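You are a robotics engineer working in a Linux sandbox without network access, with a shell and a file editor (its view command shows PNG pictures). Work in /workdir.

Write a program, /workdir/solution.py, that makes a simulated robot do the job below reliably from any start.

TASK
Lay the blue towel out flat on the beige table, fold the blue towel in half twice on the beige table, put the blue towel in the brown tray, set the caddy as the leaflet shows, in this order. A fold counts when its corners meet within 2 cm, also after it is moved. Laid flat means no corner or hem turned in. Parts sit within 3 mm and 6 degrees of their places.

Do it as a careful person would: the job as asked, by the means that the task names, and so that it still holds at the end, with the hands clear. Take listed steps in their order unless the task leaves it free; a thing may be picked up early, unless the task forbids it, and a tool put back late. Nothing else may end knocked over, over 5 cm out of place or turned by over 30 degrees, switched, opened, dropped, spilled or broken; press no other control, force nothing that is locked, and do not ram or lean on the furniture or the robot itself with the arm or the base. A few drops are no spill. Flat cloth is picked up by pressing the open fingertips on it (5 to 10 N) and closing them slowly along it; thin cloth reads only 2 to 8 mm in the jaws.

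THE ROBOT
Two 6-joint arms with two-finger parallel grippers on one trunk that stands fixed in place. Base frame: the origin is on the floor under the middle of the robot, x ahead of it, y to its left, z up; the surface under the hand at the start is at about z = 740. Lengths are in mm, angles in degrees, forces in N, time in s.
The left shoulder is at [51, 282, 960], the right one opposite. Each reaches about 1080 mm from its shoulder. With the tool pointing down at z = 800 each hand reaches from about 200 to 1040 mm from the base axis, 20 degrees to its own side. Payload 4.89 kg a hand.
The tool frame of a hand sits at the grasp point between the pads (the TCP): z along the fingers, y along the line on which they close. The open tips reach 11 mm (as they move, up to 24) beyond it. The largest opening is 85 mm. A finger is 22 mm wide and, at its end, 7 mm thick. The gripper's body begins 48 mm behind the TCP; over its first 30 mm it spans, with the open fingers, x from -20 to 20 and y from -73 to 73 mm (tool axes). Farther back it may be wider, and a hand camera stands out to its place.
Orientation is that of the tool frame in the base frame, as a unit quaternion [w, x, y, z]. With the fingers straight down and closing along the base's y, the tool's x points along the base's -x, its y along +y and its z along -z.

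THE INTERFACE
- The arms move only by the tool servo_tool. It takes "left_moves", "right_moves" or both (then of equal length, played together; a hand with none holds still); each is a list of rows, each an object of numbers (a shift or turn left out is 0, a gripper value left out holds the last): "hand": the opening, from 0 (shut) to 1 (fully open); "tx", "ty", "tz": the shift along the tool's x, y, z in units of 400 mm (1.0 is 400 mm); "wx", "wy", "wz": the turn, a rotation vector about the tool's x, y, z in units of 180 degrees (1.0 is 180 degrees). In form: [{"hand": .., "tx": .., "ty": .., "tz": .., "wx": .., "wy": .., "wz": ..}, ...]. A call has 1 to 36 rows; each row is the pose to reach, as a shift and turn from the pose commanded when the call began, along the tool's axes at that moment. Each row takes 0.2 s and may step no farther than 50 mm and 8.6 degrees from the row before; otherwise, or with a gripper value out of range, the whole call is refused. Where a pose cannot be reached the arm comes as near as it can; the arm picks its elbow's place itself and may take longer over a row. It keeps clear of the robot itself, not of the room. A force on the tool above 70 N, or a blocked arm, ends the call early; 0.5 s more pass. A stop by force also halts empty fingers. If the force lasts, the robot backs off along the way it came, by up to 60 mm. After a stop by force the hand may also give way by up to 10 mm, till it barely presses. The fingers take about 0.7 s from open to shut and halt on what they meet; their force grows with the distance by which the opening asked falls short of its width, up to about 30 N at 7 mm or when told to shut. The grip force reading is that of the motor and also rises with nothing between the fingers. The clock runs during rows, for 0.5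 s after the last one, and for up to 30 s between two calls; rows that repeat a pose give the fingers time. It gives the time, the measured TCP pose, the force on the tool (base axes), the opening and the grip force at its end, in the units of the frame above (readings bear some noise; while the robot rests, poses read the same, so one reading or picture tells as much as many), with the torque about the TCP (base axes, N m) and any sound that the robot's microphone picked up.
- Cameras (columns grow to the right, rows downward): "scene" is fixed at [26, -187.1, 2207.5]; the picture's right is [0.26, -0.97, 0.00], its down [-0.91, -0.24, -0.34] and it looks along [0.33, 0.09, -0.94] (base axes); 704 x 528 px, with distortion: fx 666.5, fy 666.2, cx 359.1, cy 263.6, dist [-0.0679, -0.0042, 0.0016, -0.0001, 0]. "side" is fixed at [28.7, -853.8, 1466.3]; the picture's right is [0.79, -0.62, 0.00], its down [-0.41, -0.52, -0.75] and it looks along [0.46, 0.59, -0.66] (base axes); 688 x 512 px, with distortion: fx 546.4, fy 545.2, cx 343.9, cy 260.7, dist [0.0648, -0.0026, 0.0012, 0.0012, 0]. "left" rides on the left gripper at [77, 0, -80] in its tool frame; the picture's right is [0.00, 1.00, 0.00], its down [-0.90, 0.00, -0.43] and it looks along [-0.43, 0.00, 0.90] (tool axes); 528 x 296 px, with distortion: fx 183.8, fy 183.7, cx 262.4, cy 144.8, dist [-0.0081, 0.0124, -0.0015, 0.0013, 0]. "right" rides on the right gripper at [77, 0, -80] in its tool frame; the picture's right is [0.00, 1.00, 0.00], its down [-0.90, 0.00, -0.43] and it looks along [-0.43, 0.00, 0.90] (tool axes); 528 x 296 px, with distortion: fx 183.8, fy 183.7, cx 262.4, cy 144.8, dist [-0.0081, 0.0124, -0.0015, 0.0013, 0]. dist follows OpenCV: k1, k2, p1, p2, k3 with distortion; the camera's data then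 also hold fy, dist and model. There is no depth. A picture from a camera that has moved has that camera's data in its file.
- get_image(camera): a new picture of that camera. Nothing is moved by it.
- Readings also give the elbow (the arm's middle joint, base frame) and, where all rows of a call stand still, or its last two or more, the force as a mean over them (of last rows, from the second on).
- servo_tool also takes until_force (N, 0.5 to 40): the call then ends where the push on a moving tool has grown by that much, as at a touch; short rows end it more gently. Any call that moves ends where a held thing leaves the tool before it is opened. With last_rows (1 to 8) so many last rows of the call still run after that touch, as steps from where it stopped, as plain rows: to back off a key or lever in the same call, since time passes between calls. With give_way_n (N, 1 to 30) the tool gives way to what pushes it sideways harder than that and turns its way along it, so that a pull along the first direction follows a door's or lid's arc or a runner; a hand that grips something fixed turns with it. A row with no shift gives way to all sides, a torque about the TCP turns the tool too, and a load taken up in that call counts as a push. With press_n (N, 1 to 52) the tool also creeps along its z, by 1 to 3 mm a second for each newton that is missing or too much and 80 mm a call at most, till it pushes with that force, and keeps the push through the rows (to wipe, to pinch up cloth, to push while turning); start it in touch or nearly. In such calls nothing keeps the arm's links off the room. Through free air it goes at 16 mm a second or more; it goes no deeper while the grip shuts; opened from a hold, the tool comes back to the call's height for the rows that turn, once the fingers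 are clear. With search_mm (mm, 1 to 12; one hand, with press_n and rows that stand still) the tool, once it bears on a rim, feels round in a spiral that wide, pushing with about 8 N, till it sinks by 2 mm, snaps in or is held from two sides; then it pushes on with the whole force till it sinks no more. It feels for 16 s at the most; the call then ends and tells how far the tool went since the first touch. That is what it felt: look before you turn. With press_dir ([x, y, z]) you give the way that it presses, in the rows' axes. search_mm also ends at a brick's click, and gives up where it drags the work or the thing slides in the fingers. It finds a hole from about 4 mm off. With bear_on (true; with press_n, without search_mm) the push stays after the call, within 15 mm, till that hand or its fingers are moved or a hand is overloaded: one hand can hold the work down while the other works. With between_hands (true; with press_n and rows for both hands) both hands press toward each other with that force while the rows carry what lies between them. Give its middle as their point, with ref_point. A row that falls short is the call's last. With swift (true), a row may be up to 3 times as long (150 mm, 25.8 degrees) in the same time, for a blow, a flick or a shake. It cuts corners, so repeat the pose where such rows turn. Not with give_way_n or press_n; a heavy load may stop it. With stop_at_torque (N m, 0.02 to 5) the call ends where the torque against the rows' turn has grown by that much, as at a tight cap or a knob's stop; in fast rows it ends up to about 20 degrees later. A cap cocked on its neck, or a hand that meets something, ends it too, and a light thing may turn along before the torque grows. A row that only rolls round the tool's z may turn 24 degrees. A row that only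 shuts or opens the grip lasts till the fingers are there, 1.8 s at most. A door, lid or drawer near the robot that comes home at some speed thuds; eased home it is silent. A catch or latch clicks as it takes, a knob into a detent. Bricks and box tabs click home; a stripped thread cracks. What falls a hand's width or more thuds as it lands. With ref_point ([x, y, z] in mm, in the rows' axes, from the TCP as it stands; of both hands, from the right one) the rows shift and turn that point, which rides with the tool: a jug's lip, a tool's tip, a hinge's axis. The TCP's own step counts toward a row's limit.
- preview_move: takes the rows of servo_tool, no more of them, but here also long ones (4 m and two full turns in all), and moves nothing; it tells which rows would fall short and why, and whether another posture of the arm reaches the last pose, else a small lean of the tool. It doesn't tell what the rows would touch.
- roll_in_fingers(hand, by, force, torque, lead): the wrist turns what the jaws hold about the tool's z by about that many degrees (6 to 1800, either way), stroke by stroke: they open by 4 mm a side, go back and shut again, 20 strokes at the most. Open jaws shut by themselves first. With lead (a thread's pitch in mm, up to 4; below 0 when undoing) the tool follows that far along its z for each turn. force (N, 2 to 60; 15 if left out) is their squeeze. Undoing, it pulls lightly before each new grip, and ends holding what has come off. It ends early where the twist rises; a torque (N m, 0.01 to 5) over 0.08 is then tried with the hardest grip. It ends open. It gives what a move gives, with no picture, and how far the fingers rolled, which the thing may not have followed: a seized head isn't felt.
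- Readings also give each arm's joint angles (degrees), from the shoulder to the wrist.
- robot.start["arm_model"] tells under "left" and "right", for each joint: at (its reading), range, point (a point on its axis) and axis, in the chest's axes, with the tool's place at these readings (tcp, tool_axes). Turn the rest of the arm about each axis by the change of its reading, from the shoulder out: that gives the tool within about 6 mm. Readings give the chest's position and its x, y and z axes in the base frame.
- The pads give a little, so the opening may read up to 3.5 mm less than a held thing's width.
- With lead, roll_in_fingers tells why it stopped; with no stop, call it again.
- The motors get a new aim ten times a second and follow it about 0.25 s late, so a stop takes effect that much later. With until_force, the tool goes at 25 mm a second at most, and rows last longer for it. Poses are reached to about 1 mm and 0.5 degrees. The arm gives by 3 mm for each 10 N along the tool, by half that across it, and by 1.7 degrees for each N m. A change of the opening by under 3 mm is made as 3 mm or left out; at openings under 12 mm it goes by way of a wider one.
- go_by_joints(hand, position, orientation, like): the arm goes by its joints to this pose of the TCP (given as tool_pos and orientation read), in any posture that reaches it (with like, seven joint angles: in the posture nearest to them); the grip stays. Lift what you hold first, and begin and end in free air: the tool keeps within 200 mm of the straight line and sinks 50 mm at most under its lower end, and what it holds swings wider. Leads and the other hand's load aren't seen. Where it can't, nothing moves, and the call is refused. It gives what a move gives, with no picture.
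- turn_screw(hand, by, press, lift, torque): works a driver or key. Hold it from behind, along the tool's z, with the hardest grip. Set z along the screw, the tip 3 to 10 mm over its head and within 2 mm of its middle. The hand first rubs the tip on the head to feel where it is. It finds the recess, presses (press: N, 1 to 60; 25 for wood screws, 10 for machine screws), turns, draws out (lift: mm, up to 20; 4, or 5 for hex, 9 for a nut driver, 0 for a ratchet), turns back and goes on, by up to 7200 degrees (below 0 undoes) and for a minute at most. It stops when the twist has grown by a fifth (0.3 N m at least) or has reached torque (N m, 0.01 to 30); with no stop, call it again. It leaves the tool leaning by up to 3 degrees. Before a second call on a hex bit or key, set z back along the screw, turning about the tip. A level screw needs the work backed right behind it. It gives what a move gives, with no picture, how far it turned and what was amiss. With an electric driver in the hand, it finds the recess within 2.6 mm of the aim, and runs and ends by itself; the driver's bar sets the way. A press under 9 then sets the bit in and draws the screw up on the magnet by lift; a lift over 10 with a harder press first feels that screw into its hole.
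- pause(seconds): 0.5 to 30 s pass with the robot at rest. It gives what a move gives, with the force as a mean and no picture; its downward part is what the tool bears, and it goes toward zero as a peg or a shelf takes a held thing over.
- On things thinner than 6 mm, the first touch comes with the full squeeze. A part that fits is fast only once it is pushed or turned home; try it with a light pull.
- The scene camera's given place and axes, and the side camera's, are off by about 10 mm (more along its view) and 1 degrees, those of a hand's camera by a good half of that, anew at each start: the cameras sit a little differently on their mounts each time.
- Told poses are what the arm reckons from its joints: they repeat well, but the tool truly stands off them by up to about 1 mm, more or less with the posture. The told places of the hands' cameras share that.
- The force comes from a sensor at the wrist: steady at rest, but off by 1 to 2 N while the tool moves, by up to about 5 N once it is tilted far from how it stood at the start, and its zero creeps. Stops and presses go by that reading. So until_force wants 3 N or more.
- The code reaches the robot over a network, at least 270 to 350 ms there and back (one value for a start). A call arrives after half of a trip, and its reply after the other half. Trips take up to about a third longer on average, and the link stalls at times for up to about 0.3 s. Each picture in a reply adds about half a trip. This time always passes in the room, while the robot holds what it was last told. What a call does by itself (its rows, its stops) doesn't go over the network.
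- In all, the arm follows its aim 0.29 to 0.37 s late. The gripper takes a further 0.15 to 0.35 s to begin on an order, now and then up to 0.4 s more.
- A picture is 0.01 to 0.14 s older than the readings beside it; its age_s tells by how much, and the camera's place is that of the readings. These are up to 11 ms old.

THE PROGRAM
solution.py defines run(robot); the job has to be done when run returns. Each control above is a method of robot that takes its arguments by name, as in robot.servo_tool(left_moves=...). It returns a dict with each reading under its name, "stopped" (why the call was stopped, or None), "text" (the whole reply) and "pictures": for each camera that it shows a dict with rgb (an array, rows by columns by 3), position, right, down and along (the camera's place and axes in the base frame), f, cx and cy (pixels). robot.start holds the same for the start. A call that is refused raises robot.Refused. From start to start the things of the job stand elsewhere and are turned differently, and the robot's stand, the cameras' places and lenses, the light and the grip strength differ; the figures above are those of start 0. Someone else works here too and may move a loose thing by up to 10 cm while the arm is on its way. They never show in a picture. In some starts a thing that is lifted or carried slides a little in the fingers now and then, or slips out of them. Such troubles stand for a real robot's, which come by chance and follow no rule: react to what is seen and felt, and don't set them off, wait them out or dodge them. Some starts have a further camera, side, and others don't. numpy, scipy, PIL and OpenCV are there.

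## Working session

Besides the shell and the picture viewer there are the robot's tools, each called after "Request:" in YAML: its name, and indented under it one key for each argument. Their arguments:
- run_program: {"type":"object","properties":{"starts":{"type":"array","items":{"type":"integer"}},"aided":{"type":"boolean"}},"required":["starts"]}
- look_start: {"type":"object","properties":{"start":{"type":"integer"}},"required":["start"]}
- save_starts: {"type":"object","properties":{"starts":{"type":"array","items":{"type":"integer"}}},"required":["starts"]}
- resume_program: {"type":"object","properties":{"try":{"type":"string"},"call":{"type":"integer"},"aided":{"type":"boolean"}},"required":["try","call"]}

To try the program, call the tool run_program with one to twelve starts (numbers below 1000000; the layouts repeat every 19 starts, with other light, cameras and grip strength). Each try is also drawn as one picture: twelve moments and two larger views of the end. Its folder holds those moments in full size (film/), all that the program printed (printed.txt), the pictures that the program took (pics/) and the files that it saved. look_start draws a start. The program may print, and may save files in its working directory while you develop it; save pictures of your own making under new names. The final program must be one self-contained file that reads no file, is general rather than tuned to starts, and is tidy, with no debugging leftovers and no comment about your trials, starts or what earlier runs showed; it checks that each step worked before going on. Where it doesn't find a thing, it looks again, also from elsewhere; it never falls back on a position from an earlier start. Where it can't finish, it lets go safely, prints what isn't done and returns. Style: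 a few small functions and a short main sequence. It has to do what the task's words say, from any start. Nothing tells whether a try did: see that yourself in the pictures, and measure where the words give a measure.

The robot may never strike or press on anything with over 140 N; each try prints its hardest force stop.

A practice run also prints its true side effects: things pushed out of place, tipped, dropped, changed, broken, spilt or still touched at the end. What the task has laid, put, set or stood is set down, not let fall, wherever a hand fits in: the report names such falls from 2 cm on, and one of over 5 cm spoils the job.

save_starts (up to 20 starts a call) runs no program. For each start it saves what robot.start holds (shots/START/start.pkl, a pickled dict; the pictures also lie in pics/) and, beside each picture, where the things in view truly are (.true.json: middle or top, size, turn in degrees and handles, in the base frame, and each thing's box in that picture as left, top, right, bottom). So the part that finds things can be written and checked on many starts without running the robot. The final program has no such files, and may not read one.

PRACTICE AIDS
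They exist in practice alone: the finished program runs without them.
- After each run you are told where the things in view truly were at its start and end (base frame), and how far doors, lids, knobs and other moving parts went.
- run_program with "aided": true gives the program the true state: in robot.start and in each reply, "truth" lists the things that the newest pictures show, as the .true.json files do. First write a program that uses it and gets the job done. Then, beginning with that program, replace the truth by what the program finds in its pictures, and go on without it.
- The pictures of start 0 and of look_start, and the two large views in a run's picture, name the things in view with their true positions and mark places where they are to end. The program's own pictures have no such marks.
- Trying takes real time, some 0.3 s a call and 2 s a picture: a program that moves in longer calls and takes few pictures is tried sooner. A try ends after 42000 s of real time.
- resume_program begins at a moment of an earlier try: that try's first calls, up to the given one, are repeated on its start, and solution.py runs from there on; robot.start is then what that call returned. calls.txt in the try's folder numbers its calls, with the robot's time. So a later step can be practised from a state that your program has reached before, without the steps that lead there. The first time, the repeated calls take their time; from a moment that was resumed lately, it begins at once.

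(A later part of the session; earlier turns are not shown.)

```bash
cd /workdir; cat src/parts.py src/main.py; cat src/dev.py
```

```text
# ---------------------------------------------------------------- the caddy's parts

# span: what the jaws close on; tips: the fingertips' height above the foot; turn: the hand's yaw from the part's
# length; side: how far to the hand's left the part's middle lies; play: how much wider the jaws open.
Grip = namedtuple("Grip", "span tips turn side play")
GRIPS = {MUG: Grip(56, 48, 0, 0, 20), JAR: Grip(48, 34, 0, 0, 20), LID: Grip(15, 15, 0, 0, 20),
         DISH: Grip(4, 13, 0, 27, 20), SOAP: Grip(73, 13, 90, 0, 12)}
ANY_YAW = np.arange(-90, 91, 15)
SEAT_DEPTH = 10.0
# A part is carried this much higher over other things than over the table, in case it slides down in the fingers.
SLIDE = 20.0


def hand_place(shape, pose, yaw):
    return pose[:2] - across(along(yaw)) * GRIPS[shape].side


def hand_height(shape, foot):
    return foot + GRIPS[shape].tips + tip_reach(GRIPS[shape].span)


def relief(room, without):
    """A chart of the table's left side, and how high things stand at and close around its places."""
    chart = Chart(room.post("left"), 600, 3.0)
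    heights = np.full(chart.grid.shape[:2], TABLE_Z)
    for shape in {CADDY, *PARTS} - {without}:
        outline = cv2.convexHull(chart.cell(footprint(room, shape))[:, ::-1].round().astype(np.int32))
        heights = np.maximum(heights, cv2.fillConvexPoly(np.zeros_like(heights), outline, room.feet[shape] + shape.height))
    return chart, ndimage.grey_dilation(heights, 5)


def hand_points(shape, play):
    """The underside of fingers and knuckles, from the foot of the part between them."""
    grip = GRIPS[shape]
    jaw = (grip.span + play) / 2
    return np.concatenate([lifted(np.mgrid[-x:x:5j, -y:y:15j].reshape(2, -1).T - (0, grip.side), z)
                           for x, y, z in ((11, jaw + 8, grip.tips), (20, jaw + 33, grip.tips + 25))])


def roomy_yaw(room, shape, place, yaws, wish):
    """Of these yaws, one that leaves the fingers room round a part at this place, and is near the wished one."""
    chart, heights = relief(room, shape)

    def cost(yaw):
        points = posed(hand_points(shape, GRIPS[shape].play), at(place, yaw), room.feet[shape])
        return np.sum(chart.read(heights, points) > points[:, 2]) + abs(yaw - wish) / 100
    return min((yaw for yaw in yaws if abs(yaw) <= 120), key=cost)


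def best_yaw(room, shape, wish):
    """The yaw with which to take a part."""
    pose = room.poses[shape]
    return roomy_yaw(room, shape, pose, ANY_YAW if shape.round else wrap(pose[2] + GRIPS[shape].turn + np.array([0, 180])), wish)


def pick(room, shape, wish):
    """Take a part with the left hand."""
    rig, grip, room.sag = room.rig, GRIPS[shape], 0.0
    for _ in range(5):
        yaw = best_yaw(room, shape, wish)
        pose, foot = room.locate("left", shape, yaw, room.feet[shape] + shape.height + 80), room.feet[shape]
        yaw = best_yaw(room, shape, yaw)
        place = hand_place(shape, pose, yaw)
        rig.go("left", at(place, foot + shape.height + 32), yaw, np.zeros(2), grip.span + grip.play, hold=1)
        if is_gone(room.look("left"), shape, pose, foot):
            continue
        if not rig.go("left", at(place, hand_height(shape, foot)), until_force=6):
            rig.go("left", width=grip.span + 4, jaw_speed=50)
            rig.go("left", width=max(grip.span - 12, 0))
            say(rig, "grip " + shape.name, ["left"])
            if holds(rig, shape):
                return
            rig.go("left", width=grip.span + grip.play)
        say(rig, "nogrip %.1f" % hand_height(shape, foot), ["left"])
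        rig.go("left", at(place, foot + shape.height + 80))
    raise Trouble(f"the {shape.name} could not be gripped")


def holds(rig, shape):
    return max(GRIPS[shape].span - 6, 1.5) < rig.width("left") < GRIPS[shape].span + 4


def low_way(room, shape, start, end):
    """The way between two poses (x, y, yaw) that keeps a part lowest, as poses and heights of its foot."""
    chart, heights = relief(room, shape)
    heights += SLIDE * (heights > TABLE_Z)
    body = lifted(posed(shape.points, (0, 0, GRIPS[shape].turn), 0)[:, :2], 0)
    bulk, ways = np.r_[body, body / 2, hand_points(shape, 0) + UP * SLIDE], []
    for shift in itertools.product(range(-120, 121, 30), repeat=2):
        via = (start + end) / 2 + at(shift, 0)
        over_table = np.all(via[:2] > room.table[0] + 50) and np.all(via[:2] < (room.poses[CADDY][0] + 30, room.table[1, 1] - 50))
        if not any(shift) or over_table and via[1] > min(start[1], end[1]) and 330 < distance("left", via) < 880:
            poses = np.r_[np.linspace(start, via, 12, endpoint=False), np.linspace(via, end, 13)]
            points = np.array([posed(bulk, pose, 0) for pose in poses])
            feet = ndimage.maximum_filter1d((chart.read(heights, points) - points[..., 2]).max(1), 3) + 10
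            ways.append((np.sum((feet - TABLE_Z) ** 2) * (size((via - start)[:2]) + size((end - via)[:2])), poses, feet))
    return min(ways, key=lambda way: way[0])[1:]


def carry(room, shape, target, yaw):
    """Bring the held part over its target. Returns whether it arrived there in the hand."""
    rig = room.rig
    poses, feet = low_way(room, shape, held_pose(rig, shape), at(target, yaw))
    path = [Pose(at(hand_place(shape, pose, pose[2]), hand_height(shape, foot + room.sag)), pose[2])
            for pose, foot in zip(poses, feet)]
    print("CARRY", shape.name, poses[12], (feet - TABLE_Z).round())
    return not rig.move({"left": path}, speed=120, hold=1) and holds(rig, shape)


def held_pose(rig, shape):
    """Where the part in the left hand is, and the hand's yaw."""
    aim = rig.aim["left"]
    return at(aim.pos[:2] + across(along(aim.yaw)) * GRIPS[shape].side, aim.yaw)


def lower(room, shape, foot):
    """Lower the held part till it touches. Returns by how much its foot then stands above this height."""
    rig = room.rig
    rest = at(rig.aim["left"].pos, hand_height(shape, foot))
    rig.go("left", at(rest, min(rest[2] + 24 + SLIDE + room.sag, rig.aim["left"].pos[2])), speed=120)
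    rig.go("left", rest - UP * 6, speed=20, until_force=4)
    say(rig, "down %.1f" % (rig.position("left")[2] - rest[2]), ["left"])
    return rig.position("left")[2] - rest[2]


def insert(room, shape, foot):
    """Lower the held part into its seat, and feel for that if it stops on the rim. Returns whether it is in."""
    rig, gap = room.rig, lower(room, shape, foot)
    if 3.5 < gap < SEAT_DEPTH + 4 and shape is not SOAP:
        rig.go("left", hold=2, press_n=8, search_mm=5)
        gap = rig.position("left")[2] - hand_height(shape, foot)
        say(rig, "sought %.1f" % gap, ["left"])
    room.sag = max(gap, 0)
    return gap < 3.5


def release(room, shape, pose, foot):
    rig = room.rig
    rig.go("left", width=min(GRIPS[shape].span + 12, OPEN), jaw_speed=60, hold=1)
    rig.go("left", at(rig.aim["left"].pos, max(foot + shape.height + 80, rig.aim["left"].pos[2])), speed=150)
    room.poses[shape], room.feet[shape] = pose, foot


def set_down(room, shape, pose, yaw):
    """Stand the held part on the table; if it has left the hand, note where that was."""
    if holds(room.rig, shape) and carry(room, shape, pose, yaw):
        lower(room, shape, TABLE_Z)
    release(room, shape, at(held_pose(room.rig, shape), pose[2]), TABLE_Z)


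def zone_border(room, shape):
    """The least y at which a part is out of the way of the towel and of the hands that work on it."""
    return room.zone[1] + (355 if shape.height > 40 else 325)


def parking_place(room, shape):
    """The roomiest spot of bare table beyond the towel's zone that the left arm reaches well."""
    view = next(room.overviews("left"))
    chart = Chart(room.post("left"), 400, 5.0)
    bare = view.plan(view.masks["beige"], chart, TABLE_Z) > 0.5
    x, y = np.moveaxis(chart.grid, -1, 0)
    gaps = ndimage.distance_transform_edt(bare | (y < zone_border(room, shape) - 20)) * chart.step
    reach = np.linalg.norm(chart.grid - ARM_BASE["left"], axis=-1)
    fits = (y > zone_border(room, shape) + 10 + shape.length / 2) & (x < back_limit(room)) & (reach > 310) & (reach < 850)
    merit = np.where(fits, np.minimum(gaps, 75) - np.linalg.norm(chart.grid - room.poses[shape][:2], axis=-1) / 100, 0)
    if merit.max() < shape.length / 2:
        raise Trouble(f"there is no room to put the {shape.name} aside")
    return chart.place(np.unravel_index(merit.argmax(), merit.shape))


def clear_the_zone(room):
    """Put the parts that stand in the towel's way aside."""
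    for shape in PARTS * 3:
        if footprint(room, shape)[:, 1].min() < zone_border(room, shape):
            place = parking_place(room, shape)
            pick(room, shape, 0)
            yaw = roomy_yaw(room, shape, place, ANY_YAW, room.rig.aim["left"].yaw)
            set_down(room, shape, at(place, yaw - GRIPS[shape].turn), yaw)


def seat(room, shape):
    """Where the leaflet puts a part: its pose, the height of its foot, and the yaw of the hand that sets it."""
    caddy, floor = room.poses[CADDY], TABLE_Z + CADDY.height - SEAT_DEPTH
    yaw = wrap(caddy[2])
    offset = {MUG: MUG_SEAT, JAR: JAR_SEAT, LID: JAR_SEAT, DISH: DISH_SEAT, SOAP: DISH_SEAT}[shape]
    foot = floor + {LID: JAR.height - 7, SOAP: 12}.get(shape, 0)
    return at(caddy[:2] + along(yaw) * offset, yaw - 90), foot, yaw - 90 * (shape is DISH)


def caddy_stands(room):
    """Whether the caddy's outline is still where it was last seen."""
    view, pose = room.look("left"), np.r_[room.poses[CADDY], 0]
    gaps = misfit(view, CADDY, silhouette(view, CADDY, pose, TABLE_Z), pose, TABLE_Z)
    print("HOVER", np.sum(np.abs(gaps) < 3), len(gaps))
    return np.sum(np.abs(gaps) < 3) > 0.6 * len(gaps)


def is_seated(room, shape):
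    """Look at the caddy, and tell whether the part sits in its place."""
    room.locate("left", CADDY, 0, 940)
    target, foot, _ = seat(room, shape)
    view = room.look_from("left", target, 940, 0)
    if shape is LID:
        print("SET lid", np.mean(view.masks["brown"][covered(view, LID, target, foot) > 0]))
        return np.mean(view.masks["brown"][covered(view, LID, target, foot) > 0]) > 0.8
    pose = spot([view], shape, target, 20, foot)
    print("SET", shape.name, "off", pose is not None and (pose - target).round(1), spot.share, "target", target.round(1), truth(room.rig, TRUE[shape.name]), truth(room.rig, TRUE["caddy"]))
    return pose is not None and size((pose - target)[:2]) < 3 and (shape.round or abs(pose[2] - target[2]) < 5)


def set_part(room, shape):
    """Put a part in its place in the caddy; if it doesn't go in, stand it back and take it anew."""
    for attempt in range(6):
        target, foot, yaw = seat(room, shape)
        pick(room, shape, yaw)
        origin, origin_yaw = room.poses[shape], room.rig.aim["left"].yaw
        if carry(room, shape, target, yaw) and (attempt > 1 or caddy_stands(room)) and insert(room, shape, foot):
            release(room, shape, target, foot)
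        else:
            set_down(room, shape, origin, origin_yaw)
        if is_seated(room, shape):
            room.poses[shape], room.feet[shape], _ = seat(room, shape)
            return
    raise Trouble(f"the {shape.name} could not be set in its place")


def set_caddy(room):
    """Set the parts in the leaflet's order, and see that the topmost ones have stayed in their places."""
    room.stand_by("right")
    room.locate("left", CADDY, 0, 940)
    for shape in PARTS:
        set_part(room, shape)
    for shape in (MUG, LID, SOAP):
        if not is_seated(room, shape):
            set_part(room, shape)


# ---------------------------------------------------------------- the job

def leave(room):
    """Set down whatever a hand still holds, and take both hands clear."""
    rig = room.rig
    for hand in HANDS:
        if rig.width(hand) > rig.aim[hand].width + 1.5:
            rig.go(hand, at(rig.aim[hand].pos, TABLE_Z + 30), speed=50, until_force=5)
            rig.go(hand, width=OPEN, hold=1)
    for hand in HANDS * (room.table is not None):
        with contextlib.suppress(Trouble):
            room.stand_by(hand)


def run(robot):
    room = Room(robot)
    steps = {survey: "finding the things", clear_the_zone: "making room for the towel",
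             stow_towel: "folding the towel and putting it in the tray", set_caddy: "setting the caddy"}
    try:
        for step in list(steps):
            step(room)
            print("DONE", steps[step], "t=%.0f" % room.rig.state["time"], corners_now(room.rig))
            del steps[step]
        print("The job is done.")
    except Trouble as trouble:
        print(f"Stopped, as {trouble}. Not done: {', '.join(steps.values())}.")
    leave(room)


import pickle, sys, time as _time
sys.stdout = open("log.txt", "w", buffering=1)
np.set_printoptions(precision=1, suppress=True)
TRUE = {"mug": "tooth mug", "bud jar": "bud jar", "jar lid": "jar lid", "soap dish": "guest soap dish", "soap": "pink guest soap", "caddy": "basin caddy", "tray": "towel tray"}
_n = [0]
def truth(rig, name="blue towel"):
    t = rig.state.get("truth")
    if isinstance(t, dict):
        t = t.get("things", t)
    for a in t or []:
        if a["name"] == name:
            return {k: v for k, v in a.items() if k in ("centre", "yaw", "tilt", "foot_top_z", "own_corners", "lies_open")}
def say(rig, tag, hands=HANDS):
    print(tag, "t=%.1f" % rig.state["time"], "stop:", rig.state["stopped"] and rig.state["stopped"][:60], *["| %s %s F %s w %.1f g %.1f" % (h[0], rig.state[h + "_tool_pos"], rig.state[h + "_contact_force"], rig.width(h), rig.state[h + "_grasp_force"]) for h in hands])
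_look = Room.look
def _l(self, hand):
    view = _look(self, hand)
    _n[0] += 1
    f = sys._getframe(1)
    while f.f_code.co_name in ("look_from", "overviews", "<listcomp>", "<genexpr>"):
        f = f.f_back
    tag = f.f_code.co_name.replace("_", "")
    st = {k: v for k, v in self.rig.state.items() if k not in ("pictures", "arm_model")}
    pickle.dump({"pics": {hand: self.rig.state["pictures"][hand]}, "state": st, "mount": self.mounts[hand], "beige": view.beige, "zone": self.zone, "table": self.table,
                 "poses": {s.name: (p, self.feet[s]) for s, p in self.poses.items()}}, open("s%03d_%s.pkl" % (_n[0], tag), "wb"))
    print("LOOK", _n[0], tag, hand, "t=%.1f" % st["time"], *([corners_now(self.rig)] if tag in ("seetowel", "layfromtip", "putintray") else []))
    return view
Room.look = _l
_settle = Rig.settle
def _s(self, goals, pressed):
    why = _settle(self, goals, pressed)
    if why and "force on the tool changed" not in why:
        print("WHY t=%.1f" % self.state["time"], why, {h: (g.pos.round(), round(float(g.yaw)), g.lean.round(), self.position(h), self.state[h + "_joint angles"]) for h, g in goals.items()})
    return why
Rig.settle = _s
_init = Trouble.__init__
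def _t(self, *a):
    print("TROUBLE", *a)
    _init(self, *a)
Trouble.__init__ = _t
def corners_now(rig):
    t = truth(rig)
    return t and (" ".join("(%d,%d,%d)" % tuple(c) for c in t.get("own_corners", [])), t.get("lies_open"))
def peek(rig, tag, cam=None):
    return
    cam = cam or ("side" if "side" in rig.robot.start["pictures"] else "scene")
    pic = rig.picture(cam)
    _n[0] += 1
    st = {k: v for k, v in rig.state.items() if k not in ("pictures", "arm_model")}
    pickle.dump({"pics": {cam: pic}, "state": st}, open("s%03d_%s.pkl" % (_n[0], tag), "wb"))
    print("PEEK", _n[0], tag, cam, "t=%.1f" % st["time"], corners_now(rig))
_rng = np.random.default_rng()
def variant(tag, *choices):
    c = FORCED.get(tag, choices[_rng.integers(len(choices))])
    print("VARIANT", tag, c)
    return c
FORCED = {}
```

```bash
cd /workdir; cat src/towel.py src/cloth.py; cat exp/land.py; cat mkall.sh
```

```text
# ---------------------------------------------------------------- handling the towel

# How far inside the cloth's edge the inner finger stands for lifting, and the outer one outside it.
LIFT_DEPTH, OVERREACH = 42.0, 13.0
LAY_Z = TABLE_Z + 34
LAYER, MAX_TILT = 3.3, 24.0
# No new attempt with the towel is begun after so many seconds.
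PATIENCE = 3000.0


def has_cloth(rig, hand):
    return rig.aim[hand].width < 1 and rig.width(hand) > 1.5


def haul(rig, paths, speed=150, **options):
    """Move hands that hold the towel through their lists of poses."""
    why = rig.move(paths, speed=speed, **options)
    if not all(has_cloth(rig, hand) for hand in paths):
        raise Trouble("the towel slipped out of the fingers")
    if why and "until_force" not in options:
        raise Trouble(why)


def clearance(room, place):
    """How far a place is from the tray's wall, from the other things and from the table's front edge."""
    return min(abs(gap_to(room, TRAY, place) + 4) - 4, place[0] - room.table[0, 0] + 10,
               *(gap_to(room, shape, place) for shape in (CADDY, *PARTS)))


def has_room(room, place, inward):
    """Whether the fingers get down on both sides of this place of the towel's edge."""
    return min(clearance(room, place + inward * depth) for depth in np.linspace(-OVERREACH - 4, LIFT_DEPTH + 4, 4)) > 13


def can_pinch(room, hand, tip):
    """Whether a tip lies free, is reached with the fingers about upright, and hasn't been tried in vain."""
    swerve = lean_to_reach(hand, at(tip.place + tip.inward * 20, TABLE_Z + 20), tip.inward * 3) - tip.inward * 3
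    tried = any(size(tip.place - place) < 25 for place in room.shunned)
    return has_room(room, tip.place, tip.inward) and abs(swerve @ tip.inward) < 5 and size(swerve) < 15 and not tried


def pinch_yaw(inward, turn=0.0):
    """The yaw with which the jaws close along a direction, and which allows a later turn."""
    return min(wrap(heading(inward) + np.array([90, -90])), key=lambda yaw: max(abs(yaw), abs(yaw + turn)))


def fingertip_at(hand, point, side, width, lean):
    """The pose that has the tip of the finger on this side at a point, with the fingers leaning so if they can."""
    def tcp(lean):
        return point - rotation([lean[1], -lean[0], 0]) @ at(side * width / 2, -tip_reach(width))
    lean = lean_to_reach(hand, tcp(lean), lean)
    return Pose(tcp(lean), None, lean, width)


def astride(hand, place, inward, width, thickness):
    """The pose with the inner fingertip on a place of the cloth, and the outer one on the table beside it."""
    tilt = inward * min(math.degrees(thickness / (width + 7)), MAX_TILT)
    return fingertip_at(hand, at(place, TABLE_Z + thickness), inward, width, tilt)


def gather(rig, hand, first, *rest):
    """Press the open fingertips on the cloth at the first pose, and close them through the others."""
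    rig.reach({hand: [first._replace(pos=at(first.pos, 850)), Pose(first.pos + UP * 32)]})
    rig.go(hand, first.pos - UP * 12, speed=50, until_force=4)
    say(rig, "touch %.1f" % (rig.position(hand)[2] - first.pos[2]), [hand])
    rest = [pose._replace(pos=pose.pos + rig.aim[hand].pos - first.pos) for pose in rest]
    rig.move({hand: [*rest, Pose(width=0)]}, speed=22, press_n=7)
    rig.go(hand, rig.position(hand) + UP * 12, speed=60)
    say(rig, "shut", [hand])
    if has_cloth(rig, hand) and rig.state[hand + "_grasp_force"] < 12:
        rig.move({hand: [Pose(width=3.3), Pose(width=0)]})
        say(rig, "again", [hand])
    peek(rig, "shut", hand)
    return has_cloth(rig, hand)


def grasp_cloth(rig, hand, edge, inward, depth, layers=1):
    """Stand the fingertips astride the cloth's edge, and draw the outer one up to the inner one."""
    widths = np.linspace(depth + OVERREACH, 6 + 6 * layers, 4)
    return gather(rig, hand, *(astride(hand, edge + inward * depth, inward, width, layers * LAYER) for width in widths))


def pinch(room, hand, place, inward, yaw=None, depth=LIFT_DEPTH, layers=1, find=None):
    """Look closely at the towel's edge, and pinch it at the tip there, or at the place that find picks."""
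    if not has_room(room, place, inward):
        raise Trouble("there is no room for the fingers at the towel's edge")
    for _ in range(3):
        cloth = Cloth(room, room.look_from(hand, place, TRAVEL_Z, pinch_yaw(inward) if yaw is None else yaw), TABLE_Z + layers * LAYER)
        place = find(cloth) if find else cloth.tip_near(place)
        if grasp_cloth(room.rig, hand, place, inward, depth, layers):
            return place
        let_go(room.rig, {hand: -inward / 2})
        layers += layers < 1
    room.shunned.append(place)
    raise Trouble("the fingers catch no cloth")


def let_go(rig, strokes):
    """Open the hands and stroke what they held outward, so that it falls flat."""
    rig.move({hand: [Pose(width=max(30, rig.width(hand) + 22))] for hand in strokes}, hold=1)
    rig.move({hand: [upright(rig.aim[hand].pos[:2] + way * 40, rig.aim[hand].pos[2] + rise) for rise in (12, 90)]
              for hand, way in strokes.items()}, speed=120)


def draw(room, hand, way):
    """Hoist the towel in one hand, and draw it along the table toward that hand's side through a list of (y, z)."""
    here = room.rig.aim[hand].pos
    lane = [upright(in_reach(hand, room.zone + (-45, SIDE[hand] * y), 300, 960), z, 0) for y, z in way]
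    haul(room.rig, {hand: [upright(here, max(here[2], 900)), *lane]}, speed=180)


def lay_down(room, hand):
    """Lay the towel that hangs from one hand lengthwise on the table."""
    room.stand_by(OTHER[hand])
    draw(room, hand, ((-100, 1200), (-230, 1280), (-215, 1170), (0, 1075), (140, 950), (205, LAY_Z + 35)))
    let_go(room.rig, {hand: np.zeros(2)})


def put_down(room, trouble):
    """After a mishap: bring what the hands still hold back to the table, and take them away."""
    rig = room.rig
    print(f"Beginning again with the towel, as {trouble}.")
    for hand in sorted(HANDS, key=lambda hand: rig.aim[hand].pos[2]):
        if has_cloth(rig, hand) and rig.aim[hand].pos[2] > 850 and not has_cloth(rig, OTHER[hand]):
            with contextlib.suppress(Trouble):
                lay_down(room, hand)
        rig.go(hand, width=max(50, rig.width(hand)), hold=2)
    for hand in HANDS:
        with contextlib.suppress(Trouble):
            room.stand_by(hand)


def abreast(middle, span, way, yaws):
    """Paths for both hands, a span apart to either side of a middle, through a list of (x shift, z)."""
    return {hand: [upright(middle + (x, SIDE[hand] * span / 2), z, yaws[hand]) for x, z in way] for hand in HANDS}


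def stretch(room, yaws):
    """Raise the towel between both hands and draw it taut. Returns the hands' span."""
    rig = room.rig
    haul(rig, {hand: [upright(rig.aim[hand].pos, max(rig.aim[hand].pos[2], 850))] for hand in HANDS})
    haul(rig, abreast(room.zone, 350, [(0, 1060)], yaws))
    haul(rig, abreast(room.zone, 560, [(0, 1060)], yaws), until_force=3)
    say(rig, "taut %.0f" % size(rig.position("left") - rig.position("right")))
    peek(rig, "taut")
    return size(rig.position("left") - rig.position("right"))


def lay_out(room, yaws, way=1):
    """Lay the towel down from both hands: flat if they hold a long hem, else doubled, with its corners showing."""
    span = stretch(room, yaws)
    room.shunned.clear()
    if -115 < span - TOWEL_LENGTH < -15:
        path = [(min(way * x, 175), z) for x, z in ((-205, 1022), (-105, 972), (75, 800), (110, LAY_Z))]
        haul(room.rig, abreast(room.zone, span - 14, path, yaws))
        let_go(room.rig, {hand: unit((way, SIDE[hand] * 0.8)) for hand in HANDS})
    else:
        middle, span = room.zone + (0, 32), min(span - 40, 415)
        near = max(-110, nearest_x(middle[1], span / 2) + 25 - middle[0])
        haul(room.rig, abreast(middle, span, [(130, 1040), (100, 950), (near + 25, 810), (near, LAY_Z + 5)], yaws))
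        let_go(room.rig, {hand: along(SIDE[hand] * 90) for hand in HANDS})


def take_any_tip(room, hand, cloth, open_corner):
    """Pinch the towel at the top layers' corner if it is folded, else at a sharp tip, else where it is broadest."""
    tips = [tip for tip in cloth.tips() if can_pinch(room, hand, tip) and tip.place[0] < back_limit(room)]
    peeled = [tip for tip in tips if open_corner is not None and size(tip.place - open_corner) < 60]
    if tips:
        tip = min(peeled or tips, key=lambda tip: tip.share + SIDE[hand] * tip.place[1] / 2000)
        print("TIP", "peel" * bool(peeled), tip, len(tips))
        pinch(room, hand, tip.place, tip.inward, layers=-(cloth.spread < 0.4) if peeled else 1)
        return
    depth = ndimage.distance_transform_edt(cloth.mask)[cloth.mask] * cloth.chart.step
    _, place = max(zip(depth[::20], cloth.points[::20]), key=lambda pair: min(pair[0], clearance(room, pair[1]) - 30))
    room.travel(hand, place, TRAVEL_Z, 0)
    if not grasp_cloth(room.rig, hand, place - (0, 14), along(90), LIFT_DEPTH):
        raise Trouble("the fingers catch no cloth")


def lay_from_tip(room, cloth, open_corner):
    """Trail the towel from one hand and take its hindmost corner with the other. Returns whether both laid it down."""
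    holder = room.nearer_hand(room.zone)
    taker, side = OTHER[holder], SIDE[holder]
    take_any_tip(room, holder, cloth, open_corner)
    room.shunned.clear()
    draw(room, holder, ((-190, 1150), (-230, 1310), (-215, 1275), (255, 1085)))
    peek(room.rig, "trailed")
    trailed = Cloth(room, room.look_from(taker, room.zone + (-45, -side * 100), 950))
    tip = min(trailed.tips(), key=lambda tip: side * tip.place[1], default=None)
    print("TRAILING", tip, tip and size(tip.place - room.rig.position(holder)[:2]))
    if tip is None or size(tip.place - room.rig.position(holder)[:2]) < 210:
        lay_down(room, holder)
        return False
    pinch(room, taker, tip.place, tip.inward)
    lay_out(room, dict.fromkeys(HANDS, 0))
    return True


def long_hem(room, cloth, doubled, open_corner):
    """The two corners, right and left, of a long hem that lies on top; None if there is none to take."""
    hems = []
    for right, left in itertools.combinations(sorted(cloth.tips(0.41), key=lambda tip: tip.place[1]), 2):
        hem = left.place - right.place
        slant = abs(heading(hem) - 90)
        opens = open_corner is not None and min(size(tip.place - open_corner) for tip in (right, left)) < 60
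        if -65 < size(hem) - TOWEL_LENGTH < 25 and slant < 60 and (cloth.spread > 0.75 or doubled and slant > 19 or opens):
            shown = cloth.edge_share(right.place, left.place)
            print("HEM", right, left, round(size(hem)), round(slant), round(shown, 2), can_pinch(room, "right", right), can_pinch(room, "left", left))
            if shown > 0.5 and can_pinch(room, "right", right) and can_pinch(room, "left", left):
                merit = shown - abs(size(hem) - TOWEL_LENGTH) / 300 - right.share - left.share
                hems.append((merit, {"right": right, "left": left}))
    return max(hems, key=lambda hem: hem[0], default=(0, None))[1]


def lay_from_hem(room, cloth, hem, layers):
    """Lift the towel by the corners of a long hem, and draw it out flat behind them."""
    edge = hem["left"].place - hem["right"].place
    turn = 90 - heading(edge)
    for hand in HANDS:
        pinch(room, hand, hem[hand].place, hem[hand].inward, pinch_yaw(hem[hand].inward, turn), layers=layers)
    way = np.sign((cloth.points.mean(0) - hem["left"].place) @ across(edge))
    lay_out(room, {hand: room.rig.aim[hand].yaw + turn for hand in HANDS}, way)


def lay_flat(room):
    """Spread the towel till it is seen to lie flat and free. Returns its corners."""
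    doubled = False
    for _ in range(25):
        if room.rig.state["time"] > PATIENCE:
            raise Trouble("the towel has taken too long")
        open_corner, room.open_corner = room.open_corner, None
        try:
            cloth = see_towel(room, room.zone, 1120)
            if lies_flat(cloth) and min(clearance(room, corner) for corner in cloth.corners().reshape(4, 2)) > 3:
                return cloth.corners()
            hem, doubled = long_hem(room, cloth, doubled, open_corner), False
            if hem:
                lay_from_hem(room, cloth, hem, int(open_corner is None))
            else:
                doubled = lay_from_tip(room, cloth, open_corner)
        except Trouble as trouble:
            put_down(room, trouble)
    raise Trouble("the towel could not be laid flat")


# ---------------------------------------------------------------- seeing the towel

# A pointed place of the towel's outline: where it is, which way the cloth lies, and the share of cloth around it.
Tip = namedtuple("Tip", "place inward share")


class Cloth:
    """The towel on the table, as one view shows it."""

    def __init__(self, room, view, z=TABLE_Z + 4):
        self.view, self.z, self.chart = view, z, Chart(room.zone, 620, 2.0)
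        on_table = np.all((self.chart.grid > room.table[0] - 60) & (self.chart.grid < room.table[1] - 10), -1)
        labels = ndimage.label((view.plan(view.masks["blue"], self.chart, z) > 0.5) & on_table)[0]
        if np.count_nonzero(labels) < 300:
            raise Trouble("the towel is not in view")
        self.mask = ndimage.binary_fill_holes(labels == np.bincount(labels[labels > 0]).argmax())
        self.points, self.outline = self.chart.grid[self.mask], self.chart.outline(self.mask)
        self.margin = ndimage.distance_transform_edt(view.plan(view.clear, self.chart, z) > 0.99) * self.chart.step
        self.whole = self.margin[self.mask].min() > 22
        self.middle = (self.points.min(0) + self.points.max(0)) / 2
        self.spread = len(self.points) * self.chart.step ** 2 / (TOWEL_WIDTH * TOWEL_LENGTH)

    def tips(self, bluntest=0.38):
        disc = cv2.getStructuringElement(cv2.MORPH_ELLIPSE, (27, 27))
        shares = self.chart.read(cv2.filter2D(self.mask.astype(float), -1, disc / disc.sum()), self.outline)
        shares += np.arange(len(shares)) * 1e-9
        pointed = (shares == ndimage.minimum_filter1d(shares, 41, mode="wrap")) & (shares < bluntest)
        pointed &= self.chart.read(self.margin, self.outline) > 20
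        return [Tip(place, unit(self.points[np.linalg.norm(self.points - place, axis=1) < 50].mean(0) - place), share)
                for place, share in zip(self.outline[pointed], shares[pointed])]

    def tip_near(self, place):
        """The tip nearest to a place, or else the nearest place of the outline."""
        for places in ([tip.place for tip in self.tips(0.41)], self.outline):
            nearest = min(places, key=lambda other: size(other - place), default=place + 99)
            if size(nearest - place) < 35:
                return nearest
        raise Trouble("the towel is no longer where it was")

    def box(self):
        """The corners of the least rectangle round the towel (near and far, each right and left) and its sides."""
        box = cv2.minAreaRect(self.outline.astype(np.float32))
        corners = cv2.boxPoints(box)
        right, left = (pair[pair[:, 0].argsort()] for pair in corners[corners[:, 1].argsort()].reshape(2, 2, 2))
        return np.stack([right, left], 1), np.sort(box[1]) + self.chart.step

    def fill(self):
        """The share of its box that the towel covers."""
        return self.spread * TOWEL_WIDTH * TOWEL_LENGTH / self.box()[1].prod()

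    def notch(self):
        """How deep the deepest notch of the outline is."""
        return -min(gap_to_hull(self.outline, place) for place in self.outline)

    def corner(self, place, inwards):
        """The square corner that just holds the layers near a place; inwards are the two ways along its sides."""
        rim = self.outline[np.linalg.norm(self.outline - place, axis=1) < 45]
        if len(rim) < 15:
            raise Trouble("the towel shows no corner where one should be")
        return np.linalg.solve(inwards, np.percentile(rim @ np.transpose(inwards), 4, axis=0))

    def corners(self):
        """The towel's own corners, in the order of its box's."""
        box = self.box()[0]
        return np.array([[self.corner(box[i, k], sides_from(box, i, k)) for k in (0, 1)] for i in (0, 1)])

    def edge_share(self, a, b):
        """How much of the way between two places shows a hem, as outline or as a dark line."""
        light = np.log(cv2.GaussianBlur(self.view.rgb[..., 2].astype(np.float32), (0, 0), 0.7) + 2)
        dark = self.view.plan(ndimage.grey_closing(light, 7) - light, self.chart, self.z)
        rim = ndimage.binary_dilation(self.mask, iterations=2) & ~ndimage.binary_erosion(self.mask, iterations=2)
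        line = np.maximum(ndimage.maximum_filter(np.clip(dark / 0.15, 0, 1), 3) * self.mask, rim)
        s, offsets = np.linspace(0.05, 0.95, 60)[:, None, None], np.arange(-40, 41, 2.0)[:, None]
        total = np.zeros(len(offsets))
        for row in self.chart.read(line, a + (b - a) * s + across(unit(b - a)) * offsets):
            total = ndimage.maximum_filter1d(total, 3) + row
        return total.max() / len(s)


def sides_from(corners, i, k):
    """The ways from one corner along the towel's length and along its width."""
    return np.array([unit(corners[i, 1 - k] - corners[i, k]), unit(corners[1 - i, k] - corners[i, k])])


def lookout(hand, place, z):
    """A place for the hand to look straight down from: as near this one as it reaches, else toward its own side."""
    places = np.linspace(place, (place[0] - 160, ARM_BASE[hand][1]), 13)
    return next((other for other in places if reaches(hand, at(other, z), np.zeros(2))), place)


def see_towel(room, place, z, thickness=4):
    """Look at the whole towel from above, with the other hand out of the way."""
    hand, cloth = room.nearer_hand(place), None
    room.stand_by(OTHER[hand])
    for height in (z, z + 80, 1200, 1260):
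        with contextlib.suppress(Trouble):
            cloth = Cloth(room, room.look_from(hand, lookout(hand, place, height), height), TABLE_Z + thickness)
            if cloth.whole:
                break
            place = cloth.middle
    if cloth is None:
        raise Trouble("the towel is not to be found")
    return cloth


def lies_flat(cloth):
    """Whether the towel shows its full size, with all four corners and no hem turned in."""
    gaps = [min((size(tip.place - corner) for tip in cloth.tips(0.40)), default=np.inf) for corner in cloth.box()[0].reshape(4, 2)]
    print("FLAT?", cloth.box()[1], "%.3f" % cloth.spread, np.round(gaps), [round(t.share, 2) for t in cloth.tips(0.42)])
    return cloth.spread > 0.985 and max(gaps) < 22


LANDINGS = [(35, 0, 0), (35, 15, 0), (35, 15, 20), (0, 25, 0), (0, 25, 30), (50, 0, 0), (20, 30, 0)]
GATE2 = 30
_hg = hem_gap
def hem_gap(*a):
    return _hg(*a) - 8


def spread_now(rig):
    t = truth(rig)
    c = np.array(t["own_corners"])[:, :2] if t else np.zeros((1, 2))
    return np.linalg.norm(c[:, None] - c, axis=-1).max()


class TimeUp(Exception):
    pass
_see = see_towel
def see_towel(room, place, z, thickness=4):
    if thickness == 4 and room.rig.state["time"] > LIMIT - 220:
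        raise TimeUp
    return _see(room, place, z, thickness)
LIMIT = 900


def carries(room, packet):
    global LANDING
    for k in [*_rng.permutation(len(LANDINGS))] * 2:
        LANDING, room.last = LANDINGS[k], None
        print("CARRY", LANDING, "t=%.0f" % room.rig.state["time"], "in", np.round(packet[1:], 3).tolist(), corners_now(room.rig))
        with contextlib.suppress(Trouble):
            put_in_tray(room, packet)
            print("STOWED")
        print("CARRIED", LANDING, "%.0f" % spread_now(room.rig), corners_now(room.rig))
        if room.last is None or spread_now(room.rig) > 32 or room.rig.state["time"] > LIMIT:
            return
        corners = room.last.corners()
        k = int(np.argmin(np.linalg.norm(corners[1] - room.laid.corner, axis=1)))
        packet = Packet(corners[1, k], *sides_from(corners, 1, k)[::-1])


def towel_round(room):
    import traceback
    try:
        print("ROUND t=%.0f" % room.rig.state["time"])
        carries(room, fold_twice(room, lay_flat(room)))
    except Trouble:
        pass
    except TimeUp:
        raise
    except Exception:
        print("CRASH", traceback.format_exc())
    put_down(room)


def run(robot):
    room = Room(robot)
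    with contextlib.suppress(Trouble, TimeUp):
        survey(room)
        print("SURVEY", room.table, room.zone)
        clear_the_zone(room)
        for _ in range(4):
            towel_round(room)
#!/bin/bash
cd /workdir && ./mk.sh src/base.py src/view.py src/shapes.py src/room.py src/parts.py src/cloth.py src/towel.py $(ls src/fold.py 2>/dev/null) src/dev.py "$@"
```

```bash
cd /workdir; cp -r src src_ctx11; cat an16.py; cat m4.py; cat mock.py | head -80; cat mkfinal.py; ls runs | tail -30
```

```text
from lab import *
import re
def things(st):
    t=st.get('truth'); t=t.get('things',t) if isinstance(t,dict) else t
    return {a['name']:a for a in t or []}
rows=[]
for d in sorted(glob.glob('runs/030_*')):
    k=0; tx=TR[int(d.split('start')[1])%19]['towel tray']['centre'][0]
    for l in open(d+'/log.txt'):
        w=l.split()
        if not w: continue
        if w[0]=='CARRY' and w[1][0]=='(': k+=1; line='%s#%d'%(d[-3:],k); ims=[]; on=True
        if k and on and (w[0]=='PEEK' and w[2] in('hung','over','low','opened') or w[0]=='LOOK' and w[2]=='seetowel'):
            s=pickle.load(open(glob.glob(d+'/s%03d_*'%int(w[1]))[0],'rb')); t=things(s['state']).get('blue towel')
            x=np.array(t['corners'])[:,0]-tx; x.sort(); line+=' | %s fold %d %d loose %d %d top %d'%(w[2][:2],*x,t['top_z'])
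            if w[0]=='PEEK': ims.append(np.clip(list(s['pics'].values())[0]['rgb'][:,70:460]*1.6,0,255).astype(np.uint8))
            else:
                print(line); on=False
                if (d[-3:],k) in (('103',5),('103',2),('101',1),('110',1),('104',1)): rows+=ims
tile(rows,4)

layer_corners=lambda room,hand,place,inward,aside,layers:(room.look_from(hand, place + aside * 68 + inward * 8, 835, heading(aside)),np.array([place,place+(8,0),place+(0,6)]))[1]
corners=lay_flat(room)
put_in_tray(room,fold_twice(room,corners)); print('stowed',file=out); leave(room)
# kinematic mock: checks rows, renders a rectangle of towel whose size follows the stage
import os,sys,pickle,copy as cp,numpy as np,cv2
os.makedirs('/tmp/mock',exist_ok=True); os.chdir('/tmp/mock')
out=sys.stdout
exec(open('/workdir/solution.py').read())
TRUE = {"mug": "tooth mug", "bud jar": "bud jar", "jar lid": "jar lid", "soap dish": "guest soap dish", "soap": "pink guest soap", "caddy": "basin caddy", "tray": "towel tray"}
K=int(sys.argv[1]); S=pickle.load(open(f'/workdir/shots/{K}/start.pkl','rb')); T=pickle.load(open('/workdir/truth.pkl','rb'))[K]
class Mock:
    class Refused(Exception): pass
    def __init__(s): s.start=S; s.st={k:cp.deepcopy(v) for k,v in S.items() if k!='pictures'}; s.st['stopped']=None; s.rect=None; s.n=0; s.thick=5
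    def R(s,h): return Rotation.from_quat(np.roll(s.st[h+'_orientation'],-1))
    def servo_tool(s,left_moves=None,right_moves=None,**o):
        if left_moves and right_moves: assert len(left_moves)==len(right_moves)
        s.st['stopped']=None
        for h,rows in (('left',left_moves),('right',right_moves)):
            if not rows: continue
            assert 1<=len(rows)<=36
            p,r=np.zeros(3),Rotation.identity(); P,R=np.array(s.st[h+'_tool_pos']),s.R(h)
            for w in rows:
                q,t=np.array([w['tx'],w['ty'],w['tz']])*400,Rotation.from_rotvec(np.array([w['wx'],w['wy'],w['wz']])*np.pi)
                assert size(q-p)<=50 and np.degrees((r.inv()*t).magnitude())<=8.6,('row',q-p,np.degrees((r.inv()*t).magnitude())); p,r=q,t
                z=(R*r).as_matrix()[:,2]; pos=P+R.apply(p); lean=unit(z[:2])*np.degrees(np.arccos(min(1,-z[2])))
                if distance(h,pos-242*z)<272: print('NEAR',h,pos.round(),lean.round(),file=out)
                if 'until_force' in o and pos[2]<(768 if robot.thick<70 else 760): s.st['stopped']='force on the tool changed'; break
            s.st[h+'_tool_pos']=P+R.apply(p); s.st[h+'_orientation']=np.roll((R*r).as_quat(),1); s.st[h+'_gripper_width']=max(w['hand']*85,s.thick); s.st[h+'_grasp_force']=25
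            s.st['time']+=0.2*len(rows)/(1+bool(left_moves and right_moves))
        s.st['time']+=0.8
        return dict(s.st,text='')
    def get_image(s,camera):
        p=dict(S['pictures'][camera])
        if camera in HANDS:
            R=s.R(camera); p.update(position=s.st[camera+'_tool_pos']+R.apply([77,0,-80]),right=R.apply([0,1,0]),down=R.apply([-0.902,0,-0.431]),along=R.apply([-0.431,0,0.902]))
            v=View(p,np.zeros(2)); H,W=p['rgb'].shape[:2]; xy=v.on_level(np.indices((W,H)).T.reshape(-1,2),745).reshape(H,W,2)
            im=np.zeros((H,W,3))+(200,180,140)
            im[(np.abs(xy-room.poses[TRAY][:2])<(160,115)).all(-1)]=(130,95,65)
            im[(np.abs(xy-s.rect[0])<np.array(s.rect[1])/2).all(-1)]=(60,115,180); p['rgb']=(im+np.random.randn(H,W,3)).astype(np.uint8)
        s.st['time']+=0.5
        return dict(s.st,pictures={camera:p})
robot=Mock(); room=Room(robot); tc=np.array(T['towel tray']['centre'][:2])+(160,380)
room.table=np.array([tc-(355,645),tc+(355,645)])
for sh in (CADDY,TRAY,*PARTS):
    t=T[TRUE[sh.name]]; room.poses[sh]=np.array([*t['centre'][:2],t['yaw']+90*(sh is TRAY)])
room.zone=Z=towel_zone(room)
for k,sh in enumerate(PARTS): room.poses[sh]=np.array([Z[0],Z[1]+420+40*k,0])
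robot.rect=(Z,(270,454))
_lay=lay_edges
def lay_edges(rig,spots,z,lean):
    _lay(rig,spots,z,lean); h=[*spots][-1]; place,way=spots[h]
    if z<757: robot.rect=(Z-(67,0),(136,454))
    elif z>777: robot.rect=(room.poses[TRAY][:2],(235,136))
_sw=turn_over
def turn_over(room,turns,edge,lean):
    t=[*turns.values()][0]
    robot.rect=(Z-(67,0),(136,454)) if edge is HEM else (t.corner+t.aside*68-t.way*115,(136,230))
    return _sw(room,turns,edge,lean)
_sl=spread_loop
def spread_loop(rig,hand,pin,inward,width=0,drag=0):
    print('spread',hand,pin.round(),inward.round(2),round(width),drag,'tray',room.poses[TRAY],'from',rig.aim[hand],file=out)
    _sl(rig,hand,pin,inward,width,drag); robot.rect=(room.poses[TRAY][:2]+(8,0),(242 if width else 222,136)); robot.thick=5
_gp=grip_packet
def grip_packet(*a):
    robot.thick=17; return _gp(*a)
room.locate=lambda hand,shape,yaw,z=900:(room.look_from(hand,room.poses[shape],z,yaw),room.poses[shape])[1]
exec(open('/workdir/'+sys.argv[2]).read())
print('t',robot.st['time'],file=out)
import re,sys,py_compile
out=sys.argv[1] if len(sys.argv)>1 else 'solution.py'
text=''.join(open('/workdir/src/%s.py'%f).read() for f in 'base view shapes room parts cloth towel fold main'.split())
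drop=re.compile(r'\s*(say\(|peek\(|print\("[A-Z]{2,}|spot\.share =|mount_error\.info =)')
open(out,'w').write(''.join(l for l in text.splitlines(True) if not drop.match(l)))
py_compile.compile(out,doraise=True)
030_start110
030_start111
030_start112
030_start113
030_start96
030_start99
034_start114
034_start115
034_start116
034_start117
034_start118
034_start119
034_start120
034_start121
034_start122
034_start123
034_start124
034_start125
035_start126
035_start127
035_start128
035_start129
035_start130
035_start131
035_start132
035_start133
035_start134
035_start135
035_start136
035_start137
```

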